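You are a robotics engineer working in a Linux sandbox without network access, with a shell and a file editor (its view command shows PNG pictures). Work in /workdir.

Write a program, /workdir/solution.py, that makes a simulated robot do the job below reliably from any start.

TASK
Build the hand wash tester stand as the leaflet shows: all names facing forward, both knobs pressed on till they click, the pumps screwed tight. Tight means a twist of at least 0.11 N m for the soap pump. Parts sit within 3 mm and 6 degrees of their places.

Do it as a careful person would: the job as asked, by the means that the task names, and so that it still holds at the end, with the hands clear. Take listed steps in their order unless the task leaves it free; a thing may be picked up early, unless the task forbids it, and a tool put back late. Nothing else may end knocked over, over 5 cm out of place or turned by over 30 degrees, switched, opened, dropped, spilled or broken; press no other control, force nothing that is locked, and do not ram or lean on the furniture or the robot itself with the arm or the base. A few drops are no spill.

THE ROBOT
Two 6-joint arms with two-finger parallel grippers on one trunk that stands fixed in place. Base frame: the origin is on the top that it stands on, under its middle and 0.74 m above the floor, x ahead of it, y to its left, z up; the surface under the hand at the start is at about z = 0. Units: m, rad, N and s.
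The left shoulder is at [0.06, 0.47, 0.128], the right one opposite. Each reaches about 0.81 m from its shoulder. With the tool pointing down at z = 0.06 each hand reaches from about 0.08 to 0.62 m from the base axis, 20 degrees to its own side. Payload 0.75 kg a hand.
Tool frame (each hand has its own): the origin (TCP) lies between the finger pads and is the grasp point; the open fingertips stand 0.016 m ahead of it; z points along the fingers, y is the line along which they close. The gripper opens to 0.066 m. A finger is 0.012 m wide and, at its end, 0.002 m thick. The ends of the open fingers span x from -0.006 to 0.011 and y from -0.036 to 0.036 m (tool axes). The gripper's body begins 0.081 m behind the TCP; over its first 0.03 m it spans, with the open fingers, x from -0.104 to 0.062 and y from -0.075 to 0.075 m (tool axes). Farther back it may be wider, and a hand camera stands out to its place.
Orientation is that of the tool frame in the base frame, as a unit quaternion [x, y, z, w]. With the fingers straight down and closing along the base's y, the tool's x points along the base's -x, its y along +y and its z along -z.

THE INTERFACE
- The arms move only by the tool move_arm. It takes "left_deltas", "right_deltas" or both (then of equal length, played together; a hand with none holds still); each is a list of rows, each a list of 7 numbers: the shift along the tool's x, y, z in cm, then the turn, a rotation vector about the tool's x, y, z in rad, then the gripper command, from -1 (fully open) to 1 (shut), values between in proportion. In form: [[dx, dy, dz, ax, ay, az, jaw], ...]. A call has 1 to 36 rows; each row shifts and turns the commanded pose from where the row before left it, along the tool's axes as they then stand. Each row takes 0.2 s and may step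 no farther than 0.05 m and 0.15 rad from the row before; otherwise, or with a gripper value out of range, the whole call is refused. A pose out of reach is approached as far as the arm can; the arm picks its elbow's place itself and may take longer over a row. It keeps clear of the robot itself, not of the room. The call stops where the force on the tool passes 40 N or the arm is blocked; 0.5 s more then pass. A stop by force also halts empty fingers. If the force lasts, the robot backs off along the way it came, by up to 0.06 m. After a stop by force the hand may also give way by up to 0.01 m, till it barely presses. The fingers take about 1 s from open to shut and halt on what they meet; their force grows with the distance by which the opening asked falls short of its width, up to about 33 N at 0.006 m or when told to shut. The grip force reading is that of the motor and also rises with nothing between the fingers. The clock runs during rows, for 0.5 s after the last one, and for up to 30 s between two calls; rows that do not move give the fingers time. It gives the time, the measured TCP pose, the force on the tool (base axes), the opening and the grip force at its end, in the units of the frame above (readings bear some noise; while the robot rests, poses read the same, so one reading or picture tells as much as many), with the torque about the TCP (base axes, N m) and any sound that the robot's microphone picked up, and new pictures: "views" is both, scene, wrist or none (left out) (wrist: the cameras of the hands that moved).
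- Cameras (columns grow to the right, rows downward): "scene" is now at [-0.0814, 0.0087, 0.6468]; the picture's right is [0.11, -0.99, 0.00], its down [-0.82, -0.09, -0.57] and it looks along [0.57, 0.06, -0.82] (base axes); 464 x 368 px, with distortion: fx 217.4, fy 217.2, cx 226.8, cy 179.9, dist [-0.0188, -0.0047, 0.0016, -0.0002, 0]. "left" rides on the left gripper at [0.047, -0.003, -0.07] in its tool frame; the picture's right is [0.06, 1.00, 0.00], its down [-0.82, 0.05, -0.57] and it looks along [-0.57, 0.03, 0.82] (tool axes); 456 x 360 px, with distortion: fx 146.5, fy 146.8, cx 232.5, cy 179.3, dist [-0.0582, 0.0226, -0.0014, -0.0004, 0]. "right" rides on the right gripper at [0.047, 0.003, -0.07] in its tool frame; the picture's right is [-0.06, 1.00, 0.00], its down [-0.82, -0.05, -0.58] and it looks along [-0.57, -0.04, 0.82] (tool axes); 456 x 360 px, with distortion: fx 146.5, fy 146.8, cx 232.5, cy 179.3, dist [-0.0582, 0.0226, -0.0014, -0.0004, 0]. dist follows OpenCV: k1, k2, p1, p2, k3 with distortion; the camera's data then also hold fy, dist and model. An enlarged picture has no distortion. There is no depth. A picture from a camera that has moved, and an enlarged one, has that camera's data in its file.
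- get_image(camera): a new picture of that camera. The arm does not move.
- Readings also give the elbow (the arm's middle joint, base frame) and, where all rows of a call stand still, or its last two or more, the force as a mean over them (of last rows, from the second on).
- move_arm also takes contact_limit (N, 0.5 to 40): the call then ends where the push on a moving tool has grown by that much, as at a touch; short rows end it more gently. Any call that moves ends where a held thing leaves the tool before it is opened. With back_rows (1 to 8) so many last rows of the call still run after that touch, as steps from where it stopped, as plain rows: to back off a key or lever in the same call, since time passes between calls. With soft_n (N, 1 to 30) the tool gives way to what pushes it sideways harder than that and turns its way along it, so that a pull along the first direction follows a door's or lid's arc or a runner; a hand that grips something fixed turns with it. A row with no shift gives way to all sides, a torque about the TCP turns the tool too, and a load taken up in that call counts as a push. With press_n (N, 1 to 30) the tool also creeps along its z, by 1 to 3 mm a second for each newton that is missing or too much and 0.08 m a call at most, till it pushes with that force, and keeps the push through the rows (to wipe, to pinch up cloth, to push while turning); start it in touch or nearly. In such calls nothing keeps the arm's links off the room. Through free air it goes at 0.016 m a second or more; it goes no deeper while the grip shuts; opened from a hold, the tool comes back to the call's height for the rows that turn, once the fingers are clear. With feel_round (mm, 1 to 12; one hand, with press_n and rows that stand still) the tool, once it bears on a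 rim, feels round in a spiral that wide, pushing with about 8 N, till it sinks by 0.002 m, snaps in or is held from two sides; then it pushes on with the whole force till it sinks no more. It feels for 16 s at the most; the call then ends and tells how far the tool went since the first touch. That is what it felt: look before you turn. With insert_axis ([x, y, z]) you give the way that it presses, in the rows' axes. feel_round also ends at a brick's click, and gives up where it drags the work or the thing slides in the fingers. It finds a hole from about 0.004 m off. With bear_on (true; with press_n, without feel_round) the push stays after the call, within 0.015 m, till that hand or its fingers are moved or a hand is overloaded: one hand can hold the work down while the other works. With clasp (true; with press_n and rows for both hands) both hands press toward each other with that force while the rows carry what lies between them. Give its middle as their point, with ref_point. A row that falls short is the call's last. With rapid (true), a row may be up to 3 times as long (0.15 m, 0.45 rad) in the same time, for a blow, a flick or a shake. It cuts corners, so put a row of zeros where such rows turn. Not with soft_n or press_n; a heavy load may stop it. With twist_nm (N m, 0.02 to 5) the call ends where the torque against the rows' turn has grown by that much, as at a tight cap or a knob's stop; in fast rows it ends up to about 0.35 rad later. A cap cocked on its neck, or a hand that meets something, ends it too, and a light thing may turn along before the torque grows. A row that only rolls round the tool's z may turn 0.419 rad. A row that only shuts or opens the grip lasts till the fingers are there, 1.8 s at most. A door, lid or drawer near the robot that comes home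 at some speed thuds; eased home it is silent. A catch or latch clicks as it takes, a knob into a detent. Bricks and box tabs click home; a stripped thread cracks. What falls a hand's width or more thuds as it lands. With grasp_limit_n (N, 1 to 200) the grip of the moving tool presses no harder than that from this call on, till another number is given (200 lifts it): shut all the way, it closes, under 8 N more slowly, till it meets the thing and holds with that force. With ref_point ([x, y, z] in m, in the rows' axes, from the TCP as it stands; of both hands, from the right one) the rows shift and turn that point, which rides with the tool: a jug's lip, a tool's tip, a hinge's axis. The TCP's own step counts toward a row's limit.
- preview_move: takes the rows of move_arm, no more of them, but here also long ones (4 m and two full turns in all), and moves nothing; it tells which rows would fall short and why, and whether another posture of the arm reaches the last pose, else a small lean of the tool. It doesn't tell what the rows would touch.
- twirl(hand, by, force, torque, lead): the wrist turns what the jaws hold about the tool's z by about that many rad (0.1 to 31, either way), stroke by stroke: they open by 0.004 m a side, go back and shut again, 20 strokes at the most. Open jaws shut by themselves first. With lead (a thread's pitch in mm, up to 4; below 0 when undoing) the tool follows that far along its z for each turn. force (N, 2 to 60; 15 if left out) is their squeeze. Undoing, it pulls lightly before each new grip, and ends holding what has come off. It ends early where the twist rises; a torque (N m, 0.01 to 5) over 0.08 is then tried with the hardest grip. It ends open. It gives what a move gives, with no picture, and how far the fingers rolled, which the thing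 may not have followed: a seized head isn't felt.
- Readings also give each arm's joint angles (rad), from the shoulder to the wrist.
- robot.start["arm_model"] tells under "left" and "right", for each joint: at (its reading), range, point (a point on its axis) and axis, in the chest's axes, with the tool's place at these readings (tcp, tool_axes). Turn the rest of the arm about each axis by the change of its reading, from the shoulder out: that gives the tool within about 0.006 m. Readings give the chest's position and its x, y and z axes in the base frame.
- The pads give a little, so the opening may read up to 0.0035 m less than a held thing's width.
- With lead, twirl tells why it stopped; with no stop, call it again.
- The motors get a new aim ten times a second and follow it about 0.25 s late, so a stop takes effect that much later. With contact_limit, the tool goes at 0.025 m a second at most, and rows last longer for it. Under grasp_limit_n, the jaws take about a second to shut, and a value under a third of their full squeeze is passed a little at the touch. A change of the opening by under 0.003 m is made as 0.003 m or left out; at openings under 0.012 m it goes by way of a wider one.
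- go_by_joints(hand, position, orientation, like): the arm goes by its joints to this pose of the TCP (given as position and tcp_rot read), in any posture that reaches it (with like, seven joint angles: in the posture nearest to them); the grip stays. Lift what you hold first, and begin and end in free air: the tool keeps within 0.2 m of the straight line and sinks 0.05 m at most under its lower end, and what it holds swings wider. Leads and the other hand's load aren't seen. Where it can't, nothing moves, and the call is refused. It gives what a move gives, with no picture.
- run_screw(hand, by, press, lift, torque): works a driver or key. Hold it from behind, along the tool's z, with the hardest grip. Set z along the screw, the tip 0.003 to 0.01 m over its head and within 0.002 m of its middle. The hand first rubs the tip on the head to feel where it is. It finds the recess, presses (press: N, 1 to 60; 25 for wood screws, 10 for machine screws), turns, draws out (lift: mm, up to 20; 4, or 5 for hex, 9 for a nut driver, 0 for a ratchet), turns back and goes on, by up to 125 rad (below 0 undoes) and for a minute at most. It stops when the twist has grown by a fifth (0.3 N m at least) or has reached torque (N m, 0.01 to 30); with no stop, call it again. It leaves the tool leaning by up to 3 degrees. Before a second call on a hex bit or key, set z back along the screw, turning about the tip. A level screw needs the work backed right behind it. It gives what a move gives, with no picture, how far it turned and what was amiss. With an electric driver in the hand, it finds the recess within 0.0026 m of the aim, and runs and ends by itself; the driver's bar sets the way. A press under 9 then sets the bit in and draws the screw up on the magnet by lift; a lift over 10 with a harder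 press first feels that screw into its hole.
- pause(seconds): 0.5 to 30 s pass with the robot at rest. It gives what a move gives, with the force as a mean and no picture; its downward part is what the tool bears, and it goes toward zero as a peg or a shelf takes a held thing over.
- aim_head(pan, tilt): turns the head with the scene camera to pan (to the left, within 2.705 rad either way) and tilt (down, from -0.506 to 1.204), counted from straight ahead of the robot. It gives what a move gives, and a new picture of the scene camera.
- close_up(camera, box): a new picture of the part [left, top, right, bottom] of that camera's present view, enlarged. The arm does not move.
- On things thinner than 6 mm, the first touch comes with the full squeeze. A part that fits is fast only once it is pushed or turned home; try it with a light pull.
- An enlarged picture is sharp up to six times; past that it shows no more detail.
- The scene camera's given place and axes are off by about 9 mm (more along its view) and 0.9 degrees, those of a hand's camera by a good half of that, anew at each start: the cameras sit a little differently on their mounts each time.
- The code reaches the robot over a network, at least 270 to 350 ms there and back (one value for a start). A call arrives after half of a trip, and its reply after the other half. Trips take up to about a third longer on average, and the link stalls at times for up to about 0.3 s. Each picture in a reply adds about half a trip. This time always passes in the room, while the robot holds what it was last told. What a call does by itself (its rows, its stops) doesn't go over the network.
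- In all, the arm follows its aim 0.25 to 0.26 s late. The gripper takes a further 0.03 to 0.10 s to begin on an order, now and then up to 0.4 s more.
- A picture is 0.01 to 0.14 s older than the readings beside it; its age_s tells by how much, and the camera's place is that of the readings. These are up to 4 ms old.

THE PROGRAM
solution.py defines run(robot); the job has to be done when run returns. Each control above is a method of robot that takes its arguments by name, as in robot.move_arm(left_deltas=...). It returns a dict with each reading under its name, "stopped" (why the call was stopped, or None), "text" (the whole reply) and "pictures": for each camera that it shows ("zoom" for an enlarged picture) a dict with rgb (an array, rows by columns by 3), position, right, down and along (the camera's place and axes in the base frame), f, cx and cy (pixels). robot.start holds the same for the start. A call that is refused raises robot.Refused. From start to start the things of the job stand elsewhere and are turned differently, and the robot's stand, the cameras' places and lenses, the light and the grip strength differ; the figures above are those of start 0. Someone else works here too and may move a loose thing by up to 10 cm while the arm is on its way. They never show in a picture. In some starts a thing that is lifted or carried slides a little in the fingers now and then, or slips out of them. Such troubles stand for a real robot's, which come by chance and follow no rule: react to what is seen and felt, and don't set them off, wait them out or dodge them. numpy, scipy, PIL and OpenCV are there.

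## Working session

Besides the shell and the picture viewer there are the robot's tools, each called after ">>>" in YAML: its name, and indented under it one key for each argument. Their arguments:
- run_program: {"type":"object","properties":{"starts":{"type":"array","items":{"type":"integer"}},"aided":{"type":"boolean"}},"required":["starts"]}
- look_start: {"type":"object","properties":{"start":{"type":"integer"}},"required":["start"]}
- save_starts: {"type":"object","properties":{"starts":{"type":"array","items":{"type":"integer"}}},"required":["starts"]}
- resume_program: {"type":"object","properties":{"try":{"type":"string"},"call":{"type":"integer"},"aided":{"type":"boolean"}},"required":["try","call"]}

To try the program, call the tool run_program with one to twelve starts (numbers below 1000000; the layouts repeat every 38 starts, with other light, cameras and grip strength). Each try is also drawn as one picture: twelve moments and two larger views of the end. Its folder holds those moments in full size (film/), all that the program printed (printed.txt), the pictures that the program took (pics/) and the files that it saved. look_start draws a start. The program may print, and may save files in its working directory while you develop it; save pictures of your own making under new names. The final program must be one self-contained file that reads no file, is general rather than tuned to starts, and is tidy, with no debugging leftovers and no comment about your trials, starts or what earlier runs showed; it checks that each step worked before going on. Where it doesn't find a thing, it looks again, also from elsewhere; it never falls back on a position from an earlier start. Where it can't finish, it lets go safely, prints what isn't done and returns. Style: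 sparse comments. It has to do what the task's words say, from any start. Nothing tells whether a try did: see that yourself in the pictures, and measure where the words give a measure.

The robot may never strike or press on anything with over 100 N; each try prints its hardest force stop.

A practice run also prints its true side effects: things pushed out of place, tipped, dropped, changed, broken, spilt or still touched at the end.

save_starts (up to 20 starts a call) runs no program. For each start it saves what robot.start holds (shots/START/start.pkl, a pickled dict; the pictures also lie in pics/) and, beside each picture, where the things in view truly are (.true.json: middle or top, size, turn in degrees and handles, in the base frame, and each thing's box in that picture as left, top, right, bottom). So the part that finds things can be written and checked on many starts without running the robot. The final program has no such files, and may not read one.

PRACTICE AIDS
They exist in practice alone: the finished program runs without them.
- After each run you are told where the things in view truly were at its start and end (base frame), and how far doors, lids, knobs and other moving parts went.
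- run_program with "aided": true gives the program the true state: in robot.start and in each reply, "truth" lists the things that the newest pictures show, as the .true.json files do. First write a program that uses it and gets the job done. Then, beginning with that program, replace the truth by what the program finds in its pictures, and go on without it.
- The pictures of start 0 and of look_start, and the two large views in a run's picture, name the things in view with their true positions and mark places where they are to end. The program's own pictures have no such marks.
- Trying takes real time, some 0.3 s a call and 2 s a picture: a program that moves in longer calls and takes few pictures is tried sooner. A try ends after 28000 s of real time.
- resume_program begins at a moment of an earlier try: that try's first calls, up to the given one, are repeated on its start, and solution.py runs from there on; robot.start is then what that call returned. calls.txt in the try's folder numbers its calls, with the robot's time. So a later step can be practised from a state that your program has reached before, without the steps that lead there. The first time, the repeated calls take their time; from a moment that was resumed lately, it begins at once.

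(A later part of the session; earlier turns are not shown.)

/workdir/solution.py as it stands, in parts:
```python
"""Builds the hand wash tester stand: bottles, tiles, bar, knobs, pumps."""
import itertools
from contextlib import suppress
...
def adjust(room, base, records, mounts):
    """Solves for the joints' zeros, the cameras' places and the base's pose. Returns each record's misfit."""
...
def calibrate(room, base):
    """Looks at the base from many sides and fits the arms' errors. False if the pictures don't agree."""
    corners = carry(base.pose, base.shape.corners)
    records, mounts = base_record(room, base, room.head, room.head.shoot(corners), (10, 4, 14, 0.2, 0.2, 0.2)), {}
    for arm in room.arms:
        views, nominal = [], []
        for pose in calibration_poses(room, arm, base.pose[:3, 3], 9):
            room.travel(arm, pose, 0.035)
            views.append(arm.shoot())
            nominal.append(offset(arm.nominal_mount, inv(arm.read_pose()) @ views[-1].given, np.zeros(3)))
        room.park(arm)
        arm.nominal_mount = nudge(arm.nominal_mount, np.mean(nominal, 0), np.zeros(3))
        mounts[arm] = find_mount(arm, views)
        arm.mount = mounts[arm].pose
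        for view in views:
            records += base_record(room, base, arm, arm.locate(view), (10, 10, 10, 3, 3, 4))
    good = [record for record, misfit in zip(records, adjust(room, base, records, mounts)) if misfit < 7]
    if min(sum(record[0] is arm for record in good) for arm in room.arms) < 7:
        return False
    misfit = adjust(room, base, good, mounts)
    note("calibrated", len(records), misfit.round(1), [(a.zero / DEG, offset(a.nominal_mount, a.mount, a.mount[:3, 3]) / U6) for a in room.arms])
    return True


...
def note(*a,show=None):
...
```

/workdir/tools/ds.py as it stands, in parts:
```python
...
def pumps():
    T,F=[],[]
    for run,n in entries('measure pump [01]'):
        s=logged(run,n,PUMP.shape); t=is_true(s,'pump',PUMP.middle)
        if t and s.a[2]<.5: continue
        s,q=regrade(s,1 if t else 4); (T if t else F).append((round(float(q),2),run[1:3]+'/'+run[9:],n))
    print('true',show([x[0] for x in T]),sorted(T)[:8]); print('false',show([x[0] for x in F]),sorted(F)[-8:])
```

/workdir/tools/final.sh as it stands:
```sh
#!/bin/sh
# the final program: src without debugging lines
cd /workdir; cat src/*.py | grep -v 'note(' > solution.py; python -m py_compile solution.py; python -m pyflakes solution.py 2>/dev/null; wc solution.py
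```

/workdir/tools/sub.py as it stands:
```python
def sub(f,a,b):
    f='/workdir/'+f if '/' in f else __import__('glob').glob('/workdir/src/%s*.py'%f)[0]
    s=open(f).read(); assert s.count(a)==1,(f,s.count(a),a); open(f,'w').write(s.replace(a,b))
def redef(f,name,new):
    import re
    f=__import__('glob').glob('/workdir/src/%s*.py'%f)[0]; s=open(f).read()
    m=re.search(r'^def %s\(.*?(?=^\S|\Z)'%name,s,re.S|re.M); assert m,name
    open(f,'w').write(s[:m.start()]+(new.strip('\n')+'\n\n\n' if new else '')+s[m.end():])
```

```bash
cd /workdir; cat src/60_search.py
```

```text
# ---------------------------------------------------------------- finding things

def table_grid(step):
    axes = [np.linspace(low, high, 2 * int((high - low) / step) + 3)[1::2] for low, high in TABLE.T]
    return np.array([(x, y, 0) for x in axes[0] for y in axes[1]])


def sweep(view, thing, rest, centre, radius):
    """For each turn of a thing that rests near `centre`, its best few (score, pose) by its outline."""
    kind, eye = thing.kind, view.pose[:3, 3]
    cell, level = kind.grain / 2 * MM, carry(rest, kind.middle)[2]

    def flat(points):
        xy = eye + (points - eye) * (level - eye[2]) / np.minimum(points[:, 2:] - eye[2], -0.05) - centre
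        return (xy[:, 0] + 1j * xy[:, 1]) / cell

    def channels(z, polar=1.0, plain=1.0):
        doubled = z * z / (np.abs(z) + 1e-9)
        return np.stack([polar * z.real, polar * z.imag, plain * doubled.real, plain * doubled.imag], -1).astype(np.float32)

    sides = kind.sides if abs(rest[2, 2]) > 0.9 else 1
    yaws = circle(int(2 * np.pi * kind.reach(rest) / cell / 4 / sides) + 1) / sides if sides else np.zeros(1)
    outlines = []
    for pose in shift(centre) @ spin(Z, yaws) @ rest:
        index, points, out, outline = kind.shape.seen_from(carry(inv(pose), eye))
        at, ahead, outside = (flat(carry(pose, (points + MM * d)[outline])) for d in (0, kind.shape.along[index], out))
        normal = 1j * (ahead - at) / (np.abs(ahead - at) + 1e-9)
        outlines.append((pose, at, normal * np.sign((normal.conj() * (outside - at)).real)))
    half, slack = int(max(np.abs(at).max() for _, at, _ in outlines)) + 2, int(radius / cell) + 1
    x, y = np.mgrid[-half - slack:half + slack + 1, -half - slack:half + slack + 1] * cell
    uv = view.project(centre + np.stack([x, y, 0 * x + level], -1))
    image = sample(view.tone(thing.tone), uv)
    fall = -ndimage.gaussian_filter(image, 1.3, (1, 0)) - 1j * ndimage.gaussian_filter(image, 1.3, (0, 1))
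    plain = (1 + REVERSED.get(thing.tone, -1)) / 2
    field = channels(fall / (np.abs(fall) + 0.06 - 0.04 * plain) * view.inside(uv), 1 - plain, plain)
    found = []
    for pose, at, normal in outlines:
        template = np.zeros((2 * half + 1, 2 * half + 1, 4), np.float32)
        np.add.at(template, (np.rint(at.real).astype(int) + half, np.rint(at.imag).astype(int) + half), channels(normal))
        scores = cv2.matchTemplate(field, template, cv2.TM_CCORR)
        for _ in range(1 if kind.sides else 2 if sides else 6):
            _, score, _, (j, i) = cv2.minMaxLoc(scores)
            found.append((score / len(at), shift(cell * np.array([i - slack, j - slack, 0])) @ pose))
            cv2.circle(scores, (j, i), 10, -np.inf, -1)
    return found


def places_for(room, thing):
    """Where to search for a thing: (rest, centre, radius, bonus)."""
    kind, holder, places = thing.kind, room.all(HOLDER)[0], []
    for k, rest in enumerate(kind.rests + (kind.tumbles if thing.dropped else [])):
        usual = k < len(kind.rests)
        radius = np.clip(kind.grain * MM * 0.8 / np.ptp(carry(rest, kind.shape.points)[:, 2]), 0.03, 0.1)
        places += [(rest, centre, radius, 0.08 * (k == 0) if usual else -0.04) for centre in table_grid(2 * radius)
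                   if usual or thing.tone in COLOURS or norm(centre - thing.lost_at) < 0.1 + radius]
    if thing.dropped and kind is not PUMP:
        seats = [other.seat for other in room.all(kind)] if kind.sides else free_seats(room, thing)[::24]
        places += [(shift(pose[2, 3] * Z), levelled(room.base.pose @ pose)[:3, 3], 0.003, 0.3) for pose in seats]
    if kind is PUMP and holder.pose is not None:
        places += [(shift(HOLDER_TOP * MM * Z), carry(levelled(holder.pose), (x, y, 0)), 0.025, 0.3)
                   for x, y in itertools.product((-0.052, 0, 0.052), repeat=2)]
    return places


def candidates(room, views, thing):
    """Where the thing might be, the likeliest first: (score, pose, rest, view)."""
    key, known = (thing.kind, thing.tone, str(thing.lost_at)), views[0].maps
    if key not in known:
        found, spread = [], np.random.default_rng(0).uniform(-1.1, 1.1, (1, 1500, 3)) * [1, 1, 0]
        for rest, centre, radius, bonus in places_for(room, thing):
            patch = centre + carry(rest, thing.kind.middle) + spread * radius
            left = np.ones(patch.shape[:2], bool)
            for view in sorted(views, key=lambda view: -view.inside(view.project(patch), 10).sum()):
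                uv = view.project(patch)
                likely = left & view.inside(uv) & ((sample(view.tone(thing.tone), uv) > 0.5) | (thing.tone in REVERSED))
                likely[likely] = ~explained(room, thing, patch[likely], view.pose[:3, 3])
                left &= ~view.inside(uv, 10)
                if likely.sum() > 2 and between(centre - view.pose[:3, 3], -Z) < 1.05:
                    found += [(score + bonus, pose, rest, view)
                              for score, pose in sweep(view, thing, rest, centre, radius) if score + bonus / 3 > 0.19]
        known[key] = sorted(found, key=lambda option: -option[0])
    return known[key]


def explained(room, thing, points, eye):
    """Which points are in line with a known thing of the same colour."""
    alike = room.screens(thing, *(other for other in room.things if other.tone != thing.tone or other.kind not in PARTS))
    return hidden(points + 0.2 * unit(points - eye), eye, alike)


def surfaced(room, thing, pose, eye):
    """The pose brought toward the eye till it is free of all known things."""
    poses = shift(np.outer(np.arange(0, 0.13, 0.003), unit(eye - carry(pose, thing.kind.middle)))) @ pose
    gaps = clearance(place_balls(poses, thing.kind.balls * [1, 1, 1, 0.45]), room.screens(thing), 0.002, floor=False)
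    return poses[np.argmax(gaps > 0)]


def lumps(kind, pose):
    """Points well inside a thing."""
    return carry(pose, np.vstack([(s.centre + s.corners[::len(s.corners) // 8]) / 2 for s in kind.shape.solids]))


def sight_of(room, thing, view, slack):
    """Fits a resting thing that may be `slack` mm off. The sight's `quality` tells how well it fits."""
    kind, pose = thing.kind, thing.settled()
    pivot = carry(pose, kind.holds[0] if kind is PUMP else kind.middle)  # a pump rocks on its collar
    turning = slack * MM / kind.reach(pose) / DEG * bool(kind.sides or abs(pose[2, 2]) < 0.9)
    tipping = 6 if thing.crooked or kind is PUMP else 0.4
    if thing.tumbled:
        ray = unit(view.pose[:3, 3] - pivot)
        guess = Guess(pose, [slack + 1, slack + 1, 7] + [min(0.4 / kind.radius, 13)] * 3, pivot, turn(unit(np.cross(Z, ray)) * between(Z, ray)))
    else:
        guess = Guess(pose, (slack, slack, 2.5 if thing.crooked else 1.1, tipping, tipping, turning), pivot)
    sight = Sight(view, thing.shape, thing.tone, guess, screens=room.screens(thing, *room.all(BAR_REST)))
    sight.seek(guess, kind.grain, 800)
    sight = fit_from_many(sight, 16 if thing.crooked or thing.tone in REVERSED else 5)
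    sight.quality = sight.share * min(sight.cover / 0.5, sight.count / 20, 1)
    inner = lumps(kind, np.eye(4))
    inner = inner[sight.shows(inner)]
    if thing.tone not in REVERSED:
        sight.quality *= min(np.sum(sample(sight.tone, sight.pixels(inner)[None])) / len(inner) / 0.4, 1) if len(inner) else 0
    return sight


def read_name(thing, sight):
    """Adds to the evidence on which face bears the name: print is rough, a blank face is smooth."""
    half, y, low, high = thing.kind.name_zone
    z, x = np.mgrid[low:high:0.5, -half:half:0.5]
    for k, face in enumerate(thing.kind.faces):
        points = carry(face, np.stack([x, 0 * x + y, z], -1) * MM)
        pose, uv = sight.thing.pose @ face, sight.pixels(points)
        facing = -unit(sight.camera.pose[:3, 3] - carry(sight.thing.pose, points.mean((0, 1)))) @ pose[:3, 1]
        sharpness = abs(np.linalg.det([uv[0, 2] - uv[0, 0], uv[2, 0] - uv[0, 0]])) / norm(uv[2, 0] - uv[0, 0])
        if facing > 0.25 and sharpness > 0.6 and sight.shows(points[::3, ::3].reshape(-1, 3)).all():
            shade = sample(sight.view.rgb.mean(2), uv)
            strokes = ndimage.gaussian_filter(shade, (2.5, 1)) - ndimage.gaussian_filter(shade, (2.5, 3.5))
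            rough = np.percentile(np.abs(strokes), 80) / shade.mean() + 1e-6
            if thing.kind is BOTTLE and cv2.resize(sample(sight.tone, uv), (2, 2), interpolation=cv2.INTER_AREA).max() > 0.6:
                rough = 1e-6  # a label would cover the colour
            note("  face", k, facing, sharpness, rough)
            thing.evidence[k] += np.clip(2 * np.log(rough / 0.034), -1, 1.5) * min(2.5 * facing * sharpness, 2)


def find_nozzle(thing, sight):
    scores = {}
    for angle in circle(36):
        trial = Sight(sight.view, pump_shape(angle), "white", sight.thing, sight.camera, sight.screens)
        if carry(sight.thing.pose, trial.shape.solids[-1].corners)[:, 2].min() > -0.004 and trial.choose():
            trial.match(1.2)
            close = np.clip(1.5 - np.abs(trial.misses(trial.uv)) / np.maximum(1.2 * trial.scale, 1.5), 0, 1)
            scores[angle] = np.sum(np.where(trial.outline, trial.weight * close - 0.45, 2.3 * trial.weight * close - 0.3))
            scores[angle] += 2 * (angle == thing.nozzle)
    thing.nozzle = max(scores, key=scores.get, default=None)


def measure(room, thing, view, slack):
    """Updates a thing from a view, if it is about where it was."""
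    sight = sight_of(room, thing, view, slack)
    note("measure", thing.name, sight.quality, sight.cover, offset(thing.pose, sight.thing.pose, thing.middle) / U6, show=[sight])
    if sight.quality < {"white": 0.5, "black": 0.7}.get(thing.tone, 0.55):
        return False
    thing.pose, thing.quality = sight.thing.pose, sight.quality
    if thing.kind.name_zone:
        read_name(thing, sight)
    if thing.kind is PUMP:
        find_nozzle(thing, sight)
    return True


def trials(room, thing, views):
    """Copies of the thing at its likeliest places, a few for each sort of attitude: (score, copy, view)."""
    kind, others, sorts = thing.kind, room.screens(thing, *room.all(BAR_REST)), {}
    solids = [(solid, np.eye(4)) for solid in FIXTURES] + room.screens(*(
        other for other in room.things if other is thing or other.kind is BAR_REST or thing.dropped and other.kind is not LEAFLET))
    for score, pose, rest, view in candidates(room, views, thing):
        trial, eye, inner = copy(thing), view.pose[:3, 3], lumps(kind, pose)
        trial.pose, trial.rest, trial.nozzle = pose, rest, None
        trial.tumbled = any(rest is tumble for tumble in kind.tumbles)
        tried = sorts.setdefault((trial.tumbled, round(rest[2, 2])), [])
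        if (len(tried) >= 6 or any(norm(inner[:, None] - t, axis=2).min(1).max() < 0.26 * kind.reach(pose) for t in tried)
                or any(solid.gap(carry(inv(at), inner[:8])).min() < 0 for solid, at in solids)
                or explained(room, thing, inner, eye).mean() > 0.5):
            continue
        if thing.dropped and trial.corners[:, 2].min() < 0.005:
            trial.pose = surfaced(room, thing, pose, eye)
            trial.tumbled |= (trial.pose - pose)[2, 3] > 0.005
        trial.crooked = trial.tumbled or kind is PUMP and rest[2, 2] > 0.9
        if hidden(lumps(kind, trial.pose), eye, others).mean() < 0.7:
            tried.append(inner)
            yield score, trial, view


def spot(room, thing, camera, views):
    """Finds a thing in views from where the camera now is, and confirms it in a close-up. Returns the rival fits."""
    fits = []
    for score, trial, view in trials(room, thing, views):
        sight = sight_of(room, trial, view, thing.kind.grain)
        trial.pose = sight.thing.pose
        fits.append((sight.quality + score * (0.3 if thing.dropped else 1) - trial.oddness, trial, sight))
    fits = [(trial, sight) for _, trial, sight in sorted(fits, key=lambda f: -f[0]) if sight.quality > 0.45 + trial.oddness]
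    note("spot", thing.name, [(round(float(s.quality), 2), int(t.tumbled)) for t, s in fits[:3]])
    for trial, _ in fits[:2]:
        thing.adopt(trial)
        if measure(room, thing, camera.shoot(thing.corners), 2):
            return [(rival, sight) for rival, sight in fits if norm(rival.middle - thing.middle) < 0.05][:12]
    thing.pose = None
    return []


def decide(room, thing, rivals, view):
    """One view leaves the pose of a fallen thing in doubt: takes the fit that also holds in a second one."""
    thing.pose = None
    for trial, first in rivals:
        second = sight_of(room, trial, view, 5)
        first.thing, first.camera = second.thing, Guess(first.view.pose, (3, 3, 3, 0, 0, 0))
        first.camera.u[:3] = (carry(second.thing.pose, thing.kind.middle) - trial.middle) / 0.003
        fit([first, second])
        trial.pose, trial.quality = second.thing.pose, first.share * second.share * min(second.count / 20, 1) - trial.oddness
    thing.adopt(max((trial for trial, _ in rivals), key=lambda trial: trial.quality))
    note("decided", thing.name, thing.tumbled, sorted(round(float(t.quality), 2) for t, _ in rivals)[-4:], thing.middle / MM, thing.pose[2, :3])
    thing.tumbled = False


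def spot_all(room, things, camera, views):
    """What is found but fits poorly, or may have fallen, has to stand a second look, from elsewhere."""
    for thing, rivals in [(thing, spot(room, thing, camera, views)) for thing in things]:
        fallen = rivals and (thing.dropped or thing.oddness > 0.1)
        if fallen or rivals and thing.quality < 0.7:
            def worth(eyes):
                clear = np.mean([~hidden(p, eyes, room.screens(thing)) for p in lumps(thing.kind, thing.pose)[::3]], 0)
                return clear + np.minimum(between(eyes - thing.middle, views[0].pose[:3, 3] - thing.middle), 0.6)

            with suppress(Failed):
                look_closely(room, thing, worth, thing.failures, rivals if fallen else ())


def survey(room, things):
    """Looks for things all over the table with the scene camera."""
    room.park()
    xs, ys = ((0.02, 0.3), (0.28, 0.68)), ((-0.48, -0.14), (-0.17, 0.17), (0.14, 0.52))
    views = [room.head.shoot(np.array(list(itertools.product(x, y, (0, 0.05)))), 0) for x in xs for y in ys]
    spot_all(room, things, room.head, views)


def best_viewpoint(room, target, distances, worth, seed=0):
    """The arm and the free pose from which its camera sees the target, by the worth of the camera's place."""
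    poses, options = viewpoints(target, distances, 1500, seed=seed), []
    for arm in room.arms:
        q, eyes = arm.solve(poses), (poses @ arm.mount)[:, :3, 3]
        merit = np.where((arm.leeway(q) > 0.05) & (poses[:, 2, 3] > 0.1), worth(eyes), -9)
        merit -= 0.04 * np.abs(q - arm.q).max(1) + 0.2 * np.maximum(np.abs(q[:, 3]) - 1.2, 0)
        best = np.argsort(-merit)[:120]
        best = best[(merit[best] > -5) & (room.transit_gap(arm, q[best]) > 0.03)]
        options += [(merit[k], arm, poses[k]) for k in best[:1]]
    if not options:
        raise Failed("no hand can get a view of that place")
    return max(options, key=lambda option: option[0])[1:]


def visit(room, arm, pose):
    room.park(room.other(arm))
    room.travel(arm, pose)


def look_closely(room, thing, worth, seed, rivals=()):
    arm, pose = best_viewpoint(room, thing.middle, (0.17, 0.4), lambda eyes: worth(eyes) - norm(eyes - thing.middle, axis=1), seed)
    visit(room, arm, pose)
    view = arm.shoot(thing.corners, 20 if rivals else 8)
    if rivals:
        decide(room, thing, rivals, view)
    if not measure(room, thing, view, 4):
        raise Lost(thing)


def explore(room, things, looks):
    """Searches with the hands' cameras, first where a thing was lost and where the scene camera can't see."""
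    points, rng = table_grid(0.02) + 0.01 * Z, np.random.default_rng(looks)
    need = 0.03 + hidden(points, room.head.eye()[:3, 3], room.screens())
    need *= clearance(np.append(points, 0 * points[:, :1], 1)[:, None], room.obstacles(), floor=False) > 0.008
    need += sum(2 * np.exp(-(norm(points - thing.lost_at, axis=1) / 0.09) ** 2)
                for thing in things if thing.pose is None and thing.lost_at is not None)
    need *= np.min([norm(points - arm.shoulder, axis=1) for arm in room.arms], 0) < 0.68
    close = norm(points[:, None] - points, axis=2) < 0.09
    for look in range(looks):
        missing = [thing for thing in things if thing.pose is None]
        if not missing:
            return
        zone = close[np.argmax(close @ need)]
        target, toward = np.average(points[zone], 0, need[zone] + 1e-9), unit(Z + rng.normal(0, 0.2, 3))
        try:
            arm, pose = best_viewpoint(room, target, (0.25, 0.33), lambda eyes: unit(eyes - target) @ toward, look)
            visit(room, arm, pose)
            view = arm.shoot(points[zone], 25)
            spot_all(room, missing, arm, [view])
            need[view.inside(view.project(points), 20) & ~hidden(points, view.pose[:3, 3], room.screens())] *= 0.1
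        except Failed as failure:
            print(failure)
        need[zone] *= 0.4


def read_faces(room, thing):
    """Looks at the faces that may bear the name."""
    for look in range(3):
        if thing.front_known:
            break
        faces = (thing.pose @ thing.kind.faces)[thing.evidence > thing.evidence.max() - 1]
        half, y, low, _ = np.array(thing.kind.name_zone) * MM

        def worth(eyes):
            clear = [~np.any([hidden(carry(face, [1.3 * x, y, low]), eyes, room.screens(thing)) for x in (-half, half)], 0)
                     * np.clip(-4 * unit(eyes - carry(face, [0, y, low])) @ face[:3, 1] - 1.2, 0, 1) for face in faces]
            return np.minimum(np.sum(clear, 0), len(faces) - 1)

        look_closely(room, thing, worth, look)


def find_front(room, thing):
    read_faces(room, thing)
    if thing.kind.name_zone and thing.front_known:
        face = thing.kind.faces[np.argmax(thing.evidence)]
        thing.pose, thing.rest, thing.evidence = thing.pose @ face, thing.rest @ face, 1.5 * (np.arange(len(thing.evidence)) == 0)


def find_leaflet(room):
    guess = Guess(shift(0.52 * X), (15, 50, 0, 0, 0, 3))
    sight = Sight(room.head.shoot(), LEAFLET.shape, "white", guess)
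    sight.reversed = -1
    sight.seek(guess, LEAFLET.grain, 3000)
    fit([sight], (8, 5))
    note("leaflet", sight.share, guess.pose[:3, 3] * 1000, show=[sight])
    room.all(LEAFLET)[0].pose = guess.pose


def fit_stand(room, view, pose, slack=2.5, screens=()):
    """Fits the base with all that is on it: its pose, and how many edge samples were found and expected."""
    room.put_base(levelled(pose))
    guess = Guess(room.base.pose, (slack, slack, 1.2, 0.4, 0.4, slack / 3), room.base.middle)
    camera = Guess(view.pose, (0, 0, 0 if room.ready else 25, 0, 0, 0), axes=view.pose[:3, :3])
    sights = [Sight(view, Shape(thing.shape.step).join(thing.shape, inv(guess.pose) @ thing.pose), thing.tone, guess,
                    camera, room.screens(thing) + list(screens))
              for thing in room.things if thing is room.base or thing.placed and thing.kind.sides]
    if slack > 3:
        sights[0].seek(guess, slack, 800)
    fit(sights, (4, 2.5, 1.5, 1) if room.ready else (8, 6, 4, 2.5, 1.5, 1))
    found, expected = sum(s.count for s in sights), sum(s.outline.sum() for s in sights)
    note("base", found / max(expected, 1), found, offset(pose, guess.pose, view.pose[:3, 3] * [1, 1, 0]) / U6, np.sqrt(np.diag(guess.covariance)) / U6, show=sights)
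    room.put_base(pose)
    return guess.pose, found, expected


def see_base(room, view, screens=(), slack=2.5):
    """Updates the base's pose, if the view shows enough of it. False if it isn't there."""
    pose, found, expected = fit_stand(room, view, room.base.pose, slack, screens)
    if found > max(0.55 * expected, 40):
        room.put_base(pose)
    return found > 0.55 * (expected - 50)


def find_base(room):
    room.put_base(None)
    view, tried, fits = room.head.shoot(), [], []
    for _, pose, _, _ in candidates(room, [view], room.base):
        corners = carry(pose, BASE.shape.corners)
        if len(tried) < 8 and all(np.abs(corners - other).max() > 0.025 for other in tried):
            tried.append(corners)
            fits.append(fit_stand(room, view, pose, 6))
    for pose, _, _ in sorted(fits, key=lambda f: -f[1] / (f[2] + 20))[:2]:
        room.put_base(pose)
        if see_base(room, room.head.shoot(room.base.corners)):
            return room.put_base(levelled(room.base.pose))
    room.put_base(None)
    raise Failed("the base is nowhere to be seen")


def check_base(room):
    room.park()
    view = room.head.shoot()
    if room.base.pose is None or not see_base(room, view, slack=5):
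        find_base(room)
    return view


def count_pumps(room):
    """A neck that shows its colour bears no pump; any other does."""
    for bottle in room.all(BOTTLE):
        rim = carry(bottle.pose, (NECK_TOP * Z + 8 * spin(Z, circle(12))[:, :3, 0]) * MM)
        bare = sample(room.picture.tone(bottle.tone), room.picture.project(rim)[None]).mean() > 0.06
        booked = [pump for pump in room.all(PUMP) if pump.placed and norm((pump.seat - bottle.seat)[:2, 3]) < 0.01]
        missing = sorted((pump for pump in room.all(PUMP) if pump.pose is None), key=lambda pump: pump.sought)
        for pump in (booked if bare else [] if booked else missing[:1]):
            pump.seat = shift((*bottle.seat[:2, 3], THREAD_TOP * MM))
            pump.pose, pump.placed, pump.crooked, pump.wound = room.base.pose @ pump.seat, True, True, 0
            if bare:
                pump.lose(pump.middle)
            note("neck", bottle.name, bare)


def refresh(room, wanted):
    """Checks that the loose things are where they were, and looks for the ones that aren't."""
    before, room.picture = room.picture, check_base(room)
    if wanted.kind is PUMP:
        count_pumps(room)
    loose = [thing for thing in room.things if not thing.placed and thing.kind not in (BASE, LEAFLET, BAR_REST)]
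    for thing in loose if before else ():
        if thing.pose is None or hidden(thing.corners, room.head.eye()[:3, 3], room.screens(thing)).mean() > 0.6:
            continue
        uv = room.picture.project(thing.corners)
        patch = np.stack(np.meshgrid(*np.linspace(uv.min(0) - 2, uv.max(0) + 2, 30).T), -1)
        alike = np.corrcoef([sample(view.rgb, patch).ravel() for view in (before, room.picture)])[0, 1]
        if not alike > 0.9 and not measure(room, thing, room.head.shoot(thing.corners), 5):
            thing.lose(thing.middle)
    missing = [thing for thing in loose if thing.pose is None]
    if any(not thing.sought or thing is wanted for thing in missing):
        survey(room, missing)
        room.unseen = []
        explore(room, missing, 4 + 4 * wanted.failures * (wanted.pose is None))
    for thing in loose:
        thing.sought = thing.pose is None
    bar, rest = room.all(BAR) + room.all(BAR_REST)
    if rest.pose is None and bar.pose is not None:
        rest.pose = levelled(bar.pose)
```

```bash
cd /workdir; cat src/70_plan.py src/80_handling.py
```

```text
# ---------------------------------------------------------------- choosing grasps

WIDE, NARROW = 0.014, 0.008  # how much wider than a thing the fingers open


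def way_out(kind, pose):
    """The lift that frees a thing from where it rests."""
    return pose[:3, 2] * kind.hover if pose[2, 2] > 0.9 else 0.04 * Z


def usable(thing, grasps):
    """The grasps in which the hand touches the thing with its pads alone."""
    solids, good = [(solid, np.eye(4)) for solid in thing.shape.solids], np.zeros(len(grasps), bool)
    for width in np.unique(thing.kind.widths[thing.kind.widths < OPEN]):
        chosen = thing.kind.width(grasps) == width
        hands = inv(grasps[chosen]) @ shift(np.outer([0, -0.01, -0.025], Z))[:, None]
        good[chosen] = clearance(place_balls(hands, hand_balls(width + 0.004)), solids, 0.002, floor=False).min(0) > 0
    return grasps[good]


def merits(room, arm, thing, poses, grasps, slack=NARROW):
    """How good each grasp is for taking or leaving the thing at each pose; -inf where it can't be done."""
    kind = thing.kind
    grace = (len(grasps) == 1) + min(thing.failures / 4, 1.5)  # for a grasp that is chosen already, or hard to find
    least_gap, least_leeway = 0.001 - 0.002 * grace, 0.06 - 0.05 * min(grace, 1.2)
    tools = poses[:, None] @ inv(grasps)
    merit = np.full(tools.shape[:2], -np.inf)
    level = np.abs(tools[..., 2, 1]) < (0.2 if kind.sides and not thing.crooked else 0.55)
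    for width in np.unique(kind.widths):
        chosen = level & (tools[..., 2, 2] < -0.1) & (kind.width(grasps) == width)
        if not chosen.any():
            continue
        _, first, copies = np.unique(tools[chosen].round(4).reshape(-1, 16) + 0.0, True, True, axis=0)
        tool, lift = tools[chosen][first], way_out(kind, poses[0])
        q = arm.solve(np.array([tool @ shift(-f * kind.standoff * Z) for f in (0, 0.25, 0.55, 1)]
                               + [shift(f * lift) @ tool for f in (0.5, 1)]))
        leeway = np.minimum(arm.leeway(q).min(0), 0.9 - np.abs(q - q[0]).max((0, 2)))
        gap, reached = np.full(len(tool), -1.0), leeway > least_leeway
        if reached.any():
            balls = arm.balls(q[:, reached], width + slack) * [1, 1, 1, 1.15]
            gap[reached] = clearance(balls, room.obstacles(thing), 0.012).min(0)
        worth = (np.log(np.maximum(gap, 3e-4) / 0.012) + 0.5 * np.log(np.clip(leeway, 1e-3, 0.35) / 0.35)
                 - 0.7 * between(tool[:, :3, 2], -Z) ** 2 - 3 * np.abs(tool[:, 2, 1]) - 0.1 * np.abs(q[0, :, 3])
                 - 0.3 * (tool @ arm.mount)[:, 2, 2] - 0.5 * (width < 0.015) + 1000 * np.minimum(gap, 0))
        merit[chosen] = np.where(gap > least_gap, worth, -np.inf)[copies.ravel()]
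    hold = kind.hold(grasps)
    held = (grasps @ shift(kind.holds[hold]))[:, :3, 3]
    if kind is PUMP:  # its tube should be in view
        merit -= 4 * np.maximum(0.7 - between(grasps[:, :3, 2], arm.mount[:3, 3] - held), 0)
    return merit - 300 * (held[:, 2] - kind.depth) - 2.5 * (hold > 0)


def best_carry(room, thing, takes, poses):
    """For each pose the best way to bring the thing there: (merit, arm, grasp)."""
    best = [(-np.inf, None, None)] * len(poses)
    for arm, (grasps, taking) in takes.items():
        if len(grasps):
            total = merits(room, arm, thing, poses, grasps) + taking
            best = [max(old, (row.max(), arm, grasps[row.argmax()]), key=lambda way: way[0]) for old, row in zip(best, total)]
    return best


def feasible(room, thing, poses):
    """For each arm the grasps that work at any of the poses, and their merits. Failures shuffle their order."""
    grasps, ways, rng = usable(thing, thing.kind.grasps), {}, np.random.default_rng(thing.failures)
    for arm in room.arms:
        merit = merits(room, arm, thing, poses, grasps).max(0) + rng.normal(0, 0.2 * max(thing.failures - 1, 0), len(grasps))
        ways[arm] = grasps[merit > -np.inf], merit[merit > -np.inf]
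    return ways


def firm(kind, ways):
    """Only the grasps that serve to put a thing in its place."""
    return {arm: [column[(kind.hold(way[0]) == 0) & (np.abs(way[0][:, 1, 2]) < 0.7)] for column in way] for arm, way in ways.items()}


def free_spots(room, thing):
    """Places to set a thing down, those first that both arms reach well."""
    points, radius = table_grid(0.02), min(thing.kind.radius, 0.055)
    balls = np.append(points + 0.02 * Z, np.full((len(points), 1), 0.7 * radius if thing.kind is BOTTLE else radius), 1)
    gaps = clearance(balls[:, None], room.obstacles(thing), floor=False)
    reach = np.max([norm(points - arm.shoulder, axis=1) for arm in room.arms], 0)
    spots = []
    for k in np.argsort(np.maximum(reach, 0.55) - 3 * gaps):
        if gaps[k] > 0.015 and points[k, 0] > 0.09 and all(norm(points[k] - other) > 0.05 for other in spots):
            spots.append(points[k])
    return spots[:20]


def staging_poses(room, thing, spot, rest):
    poses = shift(spot) @ spin(Z, circle(12)) @ rest
    free = clearance(place_balls(poses, thing.kind.balls), room.obstacles(thing), floor=False) > 0.004
    return poses[free & (carry(rest, thing.shape.corners)[:, 2].min() > -0.004)]


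def plan_detour(room, thing, takes, goals):
    """Where to set a thing down so that it can be taken anew and brought to its place: (arm, grasp, pose)."""
    kind, spots, options = thing.kind, free_spots(room, thing), []
    toppled = kind is BOTTLE and thing.rest[2, 2] < 0.9
    if toppled and spots:  # it has to stand up first
        goals = shift(spots[0]) @ spin(Z, circle(12))
    wants = firm(kind, feasible(room, thing, goals))
    rests = kind.rests[:1 if kind in (BOTTLE, PUMP) and not toppled else 2]
    rests = {tuple((rest @ face)[2, :3].round(3)): kind.resting(rest @ face) for rest in rests for face in kind.faces}
    for spot in spots:
        for rest in rests.values():
            poses = staging_poses(room, thing, spot, rest)
            there = best_carry(room, thing, takes, poses) if len(poses) else []
            if any(arm for _, arm, _ in there):
                upright = (10 if toppled else 2) * rest[2, :3] @ goals[0, 2, :3]
                options += [(merit + max(onward[0], -30) + upright, arm, grasp, pose) for (merit, arm, grasp), onward, pose
                            in zip(there, best_carry(room, thing, wants, poses), poses) if arm]
        if sum(option[0] > -7 for option in options) > 8:
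            break
    if not options:
        raise Failed(f"no hand can move the {thing.name}")
    note("detour", max(o[0] for o in options), len(options))
    return max(options, key=lambda option: option[0])[1:]


def free_seats(room, thing):
    """The poses on the base that the thing may end in."""
    kind = thing.kind
    if kind.sides:
        return thing.seat @ (kind.faces if kind is BAR else inv(kind.faces[[np.argmax(thing.evidence)]]))
    taken = [other.seat[0, 3] for other in room.all(kind) if other.placed]
    xs = [x for x in (POST_X if kind is KNOB else POCKET_X) if not np.isclose(x * MM, taken).any()]
    return np.concatenate([seat(x, ROW_Y, THREAD_TOP if kind is PUMP else BAR_Z + BAR_THICKNESS) @ spin(Z, circle(24)) for x in xs])


def plan(room, thing, takes, direct=True):
    """The next carry: (arm, grasp, seat, None), or (arm, grasp, None, a pose on the table) if it needs a new grasp."""
    seats = free_seats(room, thing)
    goals = room.base.pose @ seats
    carries = best_carry(room, thing, firm(thing.kind, takes), goals)
    ways = [(merit + 15 * norm(goal[:3, 3] - arm.shoulder) * (thing.kind is PUMP), arm, grasp, seat, None)
            for (merit, arm, grasp), goal, seat in zip(carries, goals, seats) if arm]
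    if ways and direct and thing.front_known:
        return max(ways, key=lambda way: way[0])[1:]
    arm, grasp, pose = plan_detour(room, thing, takes, goals)
    return arm, grasp, None, pose


# ---------------------------------------------------------------- taking and placing

def refit(room, thing, view, pose, spreads, axes=np.eye(3)):
    """Fits a thing that most likely is at `pose`. The farther off a fit lies, the better it has to be."""
    kind, pivot = thing.kind, carry(pose, thing.kind.holds[0])

    def sight(spread, tone):
        return Sight(view, kind.shape, tone, Guess(pose, spread, pivot, axes), screens=room.screens(thing))

    def unmoved(tone):
        result = sight(np.minimum(spreads[0], (1, 1, 1, 0.3, 0.3, 0.3)), tone)
        fit([result], (1.5, 1, 0.8))
        return result

    still = unmoved(thing.tone)
    if still.coloured and 0.3 < still.share < 0.8:  # in deep shade its edges show no colour
        still = max(still, unmoved("metal"), key=lambda option: option.share)
    old_edges = still.pixels(np.vstack([still.points, kind.shape.ridges]))
    for spread, tries in zip(spreads, (1,) if still.share > 0.8 else (16,) if still.share > 0.42 else (16, 150)):
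        moved = fit_from_many(sight(spread, thing.tone), tries)
        change = offset(pose, moved.thing.pose, pivot) / np.repeat([0.004, 8 * DEG], 3)
        margin = 0.45 if kind is KNOB else min(0.12 + 0.04 * change @ change, 0.3)
        new_edges = np.sum(norm(moved.pixels(moved.points)[moved.good, None] - old_edges, axis=2).min(1) > 2.5)
        if moved.share > max(still.share + margin, 0.6 if kind is PUMP else 0.68) and (new_edges if kind is TILE else moved.count) > 10:
            return moved
    return still


def check_hold(arm):
    if arm.opening < arm.held.kind.width(arm.grasp) - 0.008:
        thing, arm.held = arm.held, None
        thing.lose(arm.pose[:3, 3])
        raise Failed(f"the {thing.name} slipped out of the fingers")


def see_held(room, arm, view):
    """Updates how the held thing sits in the fingers. Returns what it hides."""
    check_hold(arm)
    thing = arm.held
    sight = refit(room, thing, view, view.tool @ arm.grasp, [(4, 0.6, 4, 1.5, 8, 1.5), (7, 0.6, 7, 1.5, 22, 1.5)], view.tool[:3, :3])
    note("held", thing.name, sight.share, sight.count, offset(arm.grasp, inv(view.tool) @ sight.thing.pose, carry(arm.grasp, thing.kind.holds[0])) / U6, show=[sight])
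    thing.quality = sight.share
    if sight.share > 0.55:
        arm.grasp = inv(view.tool) @ sight.thing.pose
    return [(solid, view.tool @ arm.grasp) for solid in thing.shape.solids]


def reach_in(arm, tool, opening, distance):
    """Moves the fingers along their own line to a pose."""
    near = tool @ shift(-0.008 * Z)
    arm.jaw = opening
    arm.glide(tool @ shift(-distance * Z), near, step=0.008, dwell=2, contact_limit=18)
    arm.learn(near)
    arm.glide(tool, start=near, step=0.003)
    note("at grasp", offset(tool, arm.pose, tool[:3, 3]) / U6)


def take(room, arm, thing, grasp):
    kind, width = thing.kind, thing.kind.width(grasp)
    arm.jaw = OPEN
    visit(room, arm, thing.pose @ inv(grasp) @ shift(-kind.standoff * Z))
    if not measure(room, thing, arm.shoot(thing.corners, 25), 6):
        raise Lost(thing)
    slacks = [s for s in np.linspace(NARROW, WIDE, 4) if merits(room, arm, thing, thing.pose[None], grasp[None], s) > -np.inf]
    if not slacks or not len(usable(thing, grasp[None])):
        raise Failed(f"the {thing.name} needs another grasp")
    tool = thing.pose @ inv(grasp)
    reach_in(arm, tool, width + slacks[-1], 0.85 * kind.standoff)
    arm.grip(0, grasp_limit_n=200)
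    note("gripped", thing.name, arm.opening * 1000, arm.reading("gripper_force"))
    if not -0.005 < arm.opening - width < 0.003:
        raise Failed(f"the fingers missed the {thing.name}")
    slid = carry(inv(arm.pose) @ thing.pose - grasp, kind.holds[kind.hold(grasp)])
    arm.held, arm.grasp, arm.origin = thing, shift(slid * [1, 0, 1]) @ grasp, shift(way_out(kind, thing.pose)) @ tool
    thing.pose, thing.crooked, thing.tumbled = None, False, False
    arm.glide(arm.origin, step=0.008)
    see_held(room, arm, arm.shoot())


def let_go(arm, distance):
    thing, arm.held = arm.held, None
    if thing:
        thing.pose = arm.pose @ arm.grasp
    arm.grip(arm.opening + NARROW + MM)
    arm.glide(arm.pose @ shift(-distance * Z), step=0.01)


def look_at_stand(room, arm):
    view = arm.shoot()
    if not see_base(room, view, see_held(room, arm, view) if arm.held else ()):
        raise Lost(room.base)


def check_seat(room, arm, thing):
    """Looks closely whether a thing sits in its place."""
    sight = refit(room, thing, arm.shoot(thing.corners, 15), thing.pose, [(2, 2, 4, 5, 5, 3), (3, 3, 6, 12, 12, 5)])
    error = offset(thing.pose, sight.thing.pose, thing.middle)
    note("seated", thing.name, sight.share, sight.cover, error / U6, show=[sight])
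    if sight.count < 0.5 * (sight.outline.sum() - 15):
        raise Lost(thing)
    if norm(error[:2]) > 0.004 or error[2] > 0.0028 or norm(error[3:]) > 5.5 * DEG:
        thing.pose, thing.placed, thing.done, thing.crooked = sight.thing.pose, False, False, True
        raise Failed(f"the {thing.name} sits badly")


def inspect(room, base):
    """A last look at the tiles, which nothing locks in their slots."""
    target, front = (base.pose @ seat(0, SLOT_Y, BASE_TOP))[:3, 3], unit(Z - base.pose[:3, 1])
    arm, pose = best_viewpoint(room, target, (0.2, 0.27), lambda eyes: 3 * unit(eyes - target) @ front, base.failures)
    arm.jaw = OPEN
    visit(room, arm, pose)
    if not see_base(room, arm.shoot(base.corners)):
        raise Lost(base)
    for tile in room.all(TILE):
        check_seat(room, arm, tile)
    base.done = True


def push_till_click(arm, clicks):
    """Pushes straight down, harder and harder, till more than so many clicks have been heard."""
    start = arm.pose
    with suppress(Failed):
        for force in (7, 12, 17, 22, 26, 30, 33, 34):
            if arm.link.clicks == clicks and (start - arm.pose)[2, 3] < 0.01:
                arm.lean(force * Z)
                note("lean", arm.reading("contact_force"), (arm.pose - start)[:3, 3] / MM)
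    arm.take_over()
    return arm.link.clicks > clicks


def feel_in(arm, place, start, width):
    """Lowers the held thing from just over its place and feels it in. True if it gets there."""
    kind, home = arm.held.kind, place @ inv(arm.grasp)

    def miss():
        return offset(home, arm.pose, place[:3, 3])

    inward = 0.001 * unit((arm.shoulder - home[:3, 3]) * [1, 1, 0])  # a push sends the soft arm outward
    arm.glide(*[shift(inward + (kind.entry + h) * Z) @ home for h in (0.007, -0.006)], start=start, step=0.003)
    note("before", miss() / U6)
    on_rim = miss()[2] > kind.entry - 0.004
    if on_rim:
        arm.press(10, feel_round=width)
    if not on_rim or kind.sides and miss()[2] > 0.003:
        arm.press(10, 2 * DEG * bool(kind.sides) * np.sin(np.arange(1, 13) * np.pi / 3), arm.pose[2, :3])
    note("felt", miss() / U6, arm.opening * 1000)
    check_hold(arm)
    return miss()[2] < (0.003 if kind is PUMP else 0.0055) and norm(miss()[:2]) < 0.0075


def insert(room, arm, seat):
    """Lines the held thing up over its seat by the hand's camera and puts it in."""
    thing, kind, clicks = arm.held, arm.held.kind, room.link.clicks

    def tool_at(height):
        return room.base.pose @ seat @ shift(height * Z) @ inv(arm.grasp)

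    def look():
        """Returns how far beside its seat the thing points."""
        look_at_stand(room, arm)
        if thing.quality < 0.38 or np.any(np.abs(offset(planned, tool_at(0), planned[:3, 3])) > np.repeat([0.01, 6 * DEG], 3)):
            raise Failed(f"the {thing.name} has slid in the fingers")
        return norm(offset(tool_at(0), arm.pose, carry(room.base.pose @ seat, kind.shape.corners[:, 2].min() * Z))[:2])

    def go_to(*heights):
        arm.glide(*map(tool_at, heights), step=0.006, dwell=2)
        arm.learn(tool_at(heights[-1]))

    planned = tool_at(0)
    visit(room, arm, tool_at(kind.hover))
    for attempt in range(3):
        for _ in range(4):
            if look() < 0.0035 or kind is not PUMP:  # a pump's tube enters from up here
                break
            go_to(kind.hover + 0.008, kind.hover)
        top = tool_at(kind.entry + 0.012)
        go_to(0.95 * kind.hover, kind.entry + 0.012)
        if look() < 0.009 and (arm.pose - top)[2, 3] < 0.011 and feel_in(arm, room.base.pose @ seat, top, 6 + attempt):
            thing.done = kind is KNOB and push_till_click(arm, clicks)
            thing.seat, thing.placed = seat, True
            let_go(arm, kind.standoff)
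            room.put_base(room.base.pose)
            if kind.sides:
                arm.grip(OPEN)
                look_at_stand(room, arm)
                check_seat(room, arm, thing)
            return
        arm.glide(shift(0.6 * kind.entry * Z) @ arm.pose, tool_at(kind.hover), step=0.006)
    if kind is KNOB and thing.dropped:  # upside down it looks much the same
        arm.grasp = arm.grasp @ shift(2 * kind.middle) @ spin(Y, np.pi)
    raise Failed(f"the {thing.name} won't go in")


def set_down(room, arm, pose):
    thing, kind = arm.held, arm.held.kind
    visit(room, arm, shift(0.035 * Z) @ pose @ inv(arm.grasp))
    see_held(room, arm, arm.shoot())
    near = shift(0.008 * Z) @ pose @ inv(arm.grasp)
    arm.glide(near, step=0.006, dwell=2)
    arm.learn(near)
    arm.glide(shift(-0.0095 * Z) @ near, start=near, step=0.003)
    let_go(arm, kind.standoff)
    arm.grip(OPEN)
    thing.pose, thing.rest = pose, kind.resting(pose)
    if not measure(room, thing, arm.shoot(thing.corners, 25), 5):
        raise Lost(thing)


def bring(room, thing):
    """Moves a thing to its seat, or else to a place from where that can be done."""
    fresh = not room.bearer
    if fresh:
        if thing.pose is None:
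            raise Failed(f"the {thing.name} is nowhere to be seen")
        find_front(room, thing)
        arm, grasp, _, _ = plan(room, thing, feasible(room, thing, thing.pose[None]))
        note("take", thing.name, arm.name, thing.middle, (thing.pose @ inv(grasp))[:3, 2])
        take(room, arm, thing, grasp)
    arm = room.bearer
    _, _, seat, pose = plan(room, thing, {arm: (arm.grasp[None], np.zeros(1))}, fresh or thing.failures % 2)
    if seat is None:
        note("stage", pose[:3, 3])
        thing.detours += 1
        set_down(room, arm, pose)
    else:
        note("insert", seat[0, 3], (room.base.pose @ seat @ inv(arm.grasp))[:3, 2])
        insert(room, arm, seat)


def check_name(room, thing):
    """Reads once more, on the stand, which way a name faces."""
    thing.evidence = np.where(thing.kind.faces[:, 2, 2] > 0, 0.3 * thing.evidence, -10)
    measure(room, thing, room.head.shoot(thing.corners, 4), 1)
    note("name", thing.name, thing.evidence)
    if thing.evidence.argmax():
        read_faces(room, thing)
    room.put_base(room.base.pose)
    if thing.evidence.max() > thing.evidence[0] + 1:
        thing.placed, thing.crooked = False, True
        raise Failed(f"the name on the {thing.name} doesn't face forward")
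    thing.done = True


def from_above(room, arm, thing, height, angles, opening):
    """Upright poses of the pads' middle over a thing on the stand, and their joint angles; only the free ones."""
    tools = shift(thing.pose[:3, 3] + height * Z) @ spin(Z, angles) @ spin(Y, np.pi) @ shift(-PADS)
    q = arm.solve(tools)
    free = (arm.leeway(q - arm.zero) > 0.02) & (clearance(arm.balls(q, opening), room.obstacles(thing)) > 0)
    return tools[free], q[free]


def nearest_arm(room, thing, height, opening):
    for arm in sorted(room.arms, key=lambda arm: norm(arm.shoulder - thing.middle)):
        if len(from_above(room, arm, thing, height, circle(12), opening)[0]):
            return arm
    raise Failed(f"no hand reaches over the {thing.name}")


def press_home(room, knob):
    """Pushes a knob that hasn't clicked with the fingertips."""
    arm, clicks = nearest_arm(room, knob, 0.034, 0.006), room.link.clicks
    tools, q = from_above(room, arm, knob, 0.034, circle(12), 0.006)
    tool, before, arm.jaw = tools[np.argmin(np.abs(q[:, 5]))], knob.middle, 0.006
    visit(room, arm, shift(0.05 * Z) @ tool)
    look_at_stand(room, arm)
    reach_in(arm, shift(knob.middle - before) @ tool, 0.006, 0.04)
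    knob.done = push_till_click(arm, clicks)
    arm.glide(shift(0.05 * Z) @ tool)
    if not knob.done:
        knob.placed, knob.crooked = not knob.failures % 2, True
        raise Failed("the knob didn't click")
```

```bash
cd /workdir; python - <<'EOF'
exec(open('/workdir/tools/sub.py').read())
sub('00','''"""Builds the hand wash tester stand: bottles, tiles, bar, knobs, pumps."""
''','''"""Builds the hand wash tester stand in the leaflet's order: bottles, tiles, bar, knobs, pumps.

Things are found by fitting their shapes to the edges in the pictures. The arms are first calibrated against the
base; then each part is taken, lined up by the hand's camera, felt into its place and checked.
"""
''')
sub('50','''    misfit = adjust(room, base, good, mounts)
    note("calibrated", len(records), misfit.round(1), ''','''    adjust(room, base, good, mounts)
    note("calibrated", len(records), len(good), ''')
sub('90','''        except Failed as failure:
''','''        except (Failed, ValueError, cv2.error) as failure:  # a fit breaks down on a picture that shows too little
''')
EOF
cat > tools/unused.py <<'EOF'
import ast,re,collections
src=open('/workdir/solution.py').read(); tree=ast.parse(src)
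words=collections.Counter(re.findall(r'[A-Za-z_]\w*',src))
for n in ast.walk(tree):
    if isinstance(n,(ast.FunctionDef,ast.ClassDef)):
        if words[n.name]<2 and not n.name.startswith('__'): print('unused def',n.name)
    if isinstance(n,ast.FunctionDef):
        st={x.id for x in ast.walk(n) if isinstance(x,ast.Name) and isinstance(x.ctx,ast.Store)}|{a.arg for a in n.args.args}
        ld={x.id for x in ast.walk(n) if isinstance(x,ast.Name) and isinstance(x.ctx,ast.Load)}
        if st-ld-{'_','self'}: print('unused local',n.name,st-ld-{'_','self'})
ld={x.id for x in ast.walk(tree) if isinstance(x,ast.Name) and isinstance(x.ctx,ast.Load)}
st={x.id for x in ast.walk(tree) if isinstance(x,ast.Name) and isinstance(x.ctx,ast.Store)}
print('unused names',st-ld)
import builtins
defs={n.name for n in ast.walk(tree) if isinstance(n,(ast.FunctionDef,ast.ClassDef,ast.ExceptHandler))}|{a.arg for a in ast.walk(tree) if isinstance(a,ast.arg)}
imps={(a.asname or a.name) for n in ast.walk(tree) if isinstance(n,(ast.Import,ast.ImportFrom)) for a in n.names}
print('undefined',ld-st-defs-imps-set(dir(builtins)),'unused imports',imps-ld)
ast_=[x for x in ast.walk(tree) if isinstance(x,ast.Attribute)]
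print('attrs never read',{x.attr for x in ast_ if isinstance(x.ctx,ast.Store)}-{x.attr for x in ast_ if isinstance(x.ctx,ast.Load)})
print('long',collections.Counter(len(l)//10*10 for l in src.splitlines() if len(l)>120))
EOF
tools/final.sh; python tools/unused.py; awk 'length>125' solution.py | cut -c1-160
```

```text
  2256  13408 107336 solution.py
unused names {'_'}
undefined set() unused imports set()
attrs never read set()
long Counter({120: 31, 130: 10, 140: 1})
        self.add(centre + radial * (r - radius) - up * radius * Z, np.cross(Z, radial), up * Z, out * radial, radius, out < 0)
    shape.drum(4.5, 17, 29, rims=()).drum(11, 29, 41.3, radius=2.4).drum(5.5, -13, 0, rims=()).drum(2.2, -22, -13, 5.5, rims=())
        return shift(-np.append(carry(attitude, self.middle)[:2], carry(attitude, self.shape.corners)[:, 2].min())) @ attitude
            lean, side, ahead = map(np.ravel, np.meshgrid(circle(36), circle(4 if np.ndim(width) else 24), (depth, depth + 3.5)))
    {56: (42, 42), 84: 22}, 5, 75, 20, 45, np.vstack([cage(12, 12, 11, 60, 13, 5), beads((0, 0, 83), (0, 0, 83), 14, 14, 1)]))
        self.pose, self.rest, self.crooked, self.tumbled, self.nozzle = trial.pose, trial.rest, trial.crooked, trial.tumbled, None
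        return self.pose if self.crooked or self.placed else shift((self.middle - carry(turned, self.kind.middle)) * [1, 1, 0]) @ turned
    result = least_squares(misfits, least_squares(misfits, np.zeros(36), max_nfev=6).x, loss="soft_l1", f_scale=2, max_nfev=12)
        guess = Guess(pose, [slack + 1, slack + 1, 7] + [min(0.4 / kind.radius, 13)] * 3, pivot, turn(unit(np.cross(Z, ray)) * between(Z, ray)))
        sight.quality *= min(np.sum(sample(sight.tone, sight.pixels(inner)[None])) / len(inner) / 0.4, 1) if len(inner) else 0
        other for other in room.things if other is thing or other.kind is BAR_REST or thing.dropped and other.kind is not LEAFLET))
    arm, pose = best_viewpoint(room, thing.middle, (0.17, 0.4), lambda eyes: worth(eyes) - norm(eyes - thing.middle, axis=1), seed)
        thing.pose, thing.rest, thing.evidence = thing.pose @ face, thing.rest @ face, 1.5 * (np.arange(len(thing.evidence)) == 0)
            best = [max(old, (row.max(), arm, grasps[row.argmax()]), key=lambda way: way[0]) for old, row in zip(best, total)]
    return {arm: [column[(kind.hold(way[0]) == 0) & (np.abs(way[0][:, 1, 2]) < 0.7)] for column in way] for arm, way in ways.items()}
    return np.concatenate([seat(x, ROW_Y, THREAD_TOP if kind is PUMP else BAR_Z + BAR_THICKNESS) @ spin(Z, circle(24)) for x in xs])
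        if moved.share > max(still.share + margin, 0.6 if kind is PUMP else 0.68) and (new_edges if kind is TILE else moved.count) > 10:
    sight = refit(room, thing, view, view.tool @ arm.grasp, [(4, 0.6, 4, 1.5, 8, 1.5), (7, 0.6, 7, 1.5, 22, 1.5)], view.tool[:3, :3])
    slacks = [s for s in np.linspace(NARROW, WIDE, 4) if merits(room, arm, thing, thing.pose[None], grasp[None], s) > -np.inf]
        if thing.quality < 0.38 or np.any(np.abs(offset(planned, tool_at(0), planned[:3, 3])) > np.repeat([0.01, 6 * DEG], 3)):
    whole = Sight(view, pump_shape(0), "white", Guess(body.thing.pose @ spin(Z, pump.nozzle or 0), (1, 1, 1, 1, 1, 8)), screens=screens)
```

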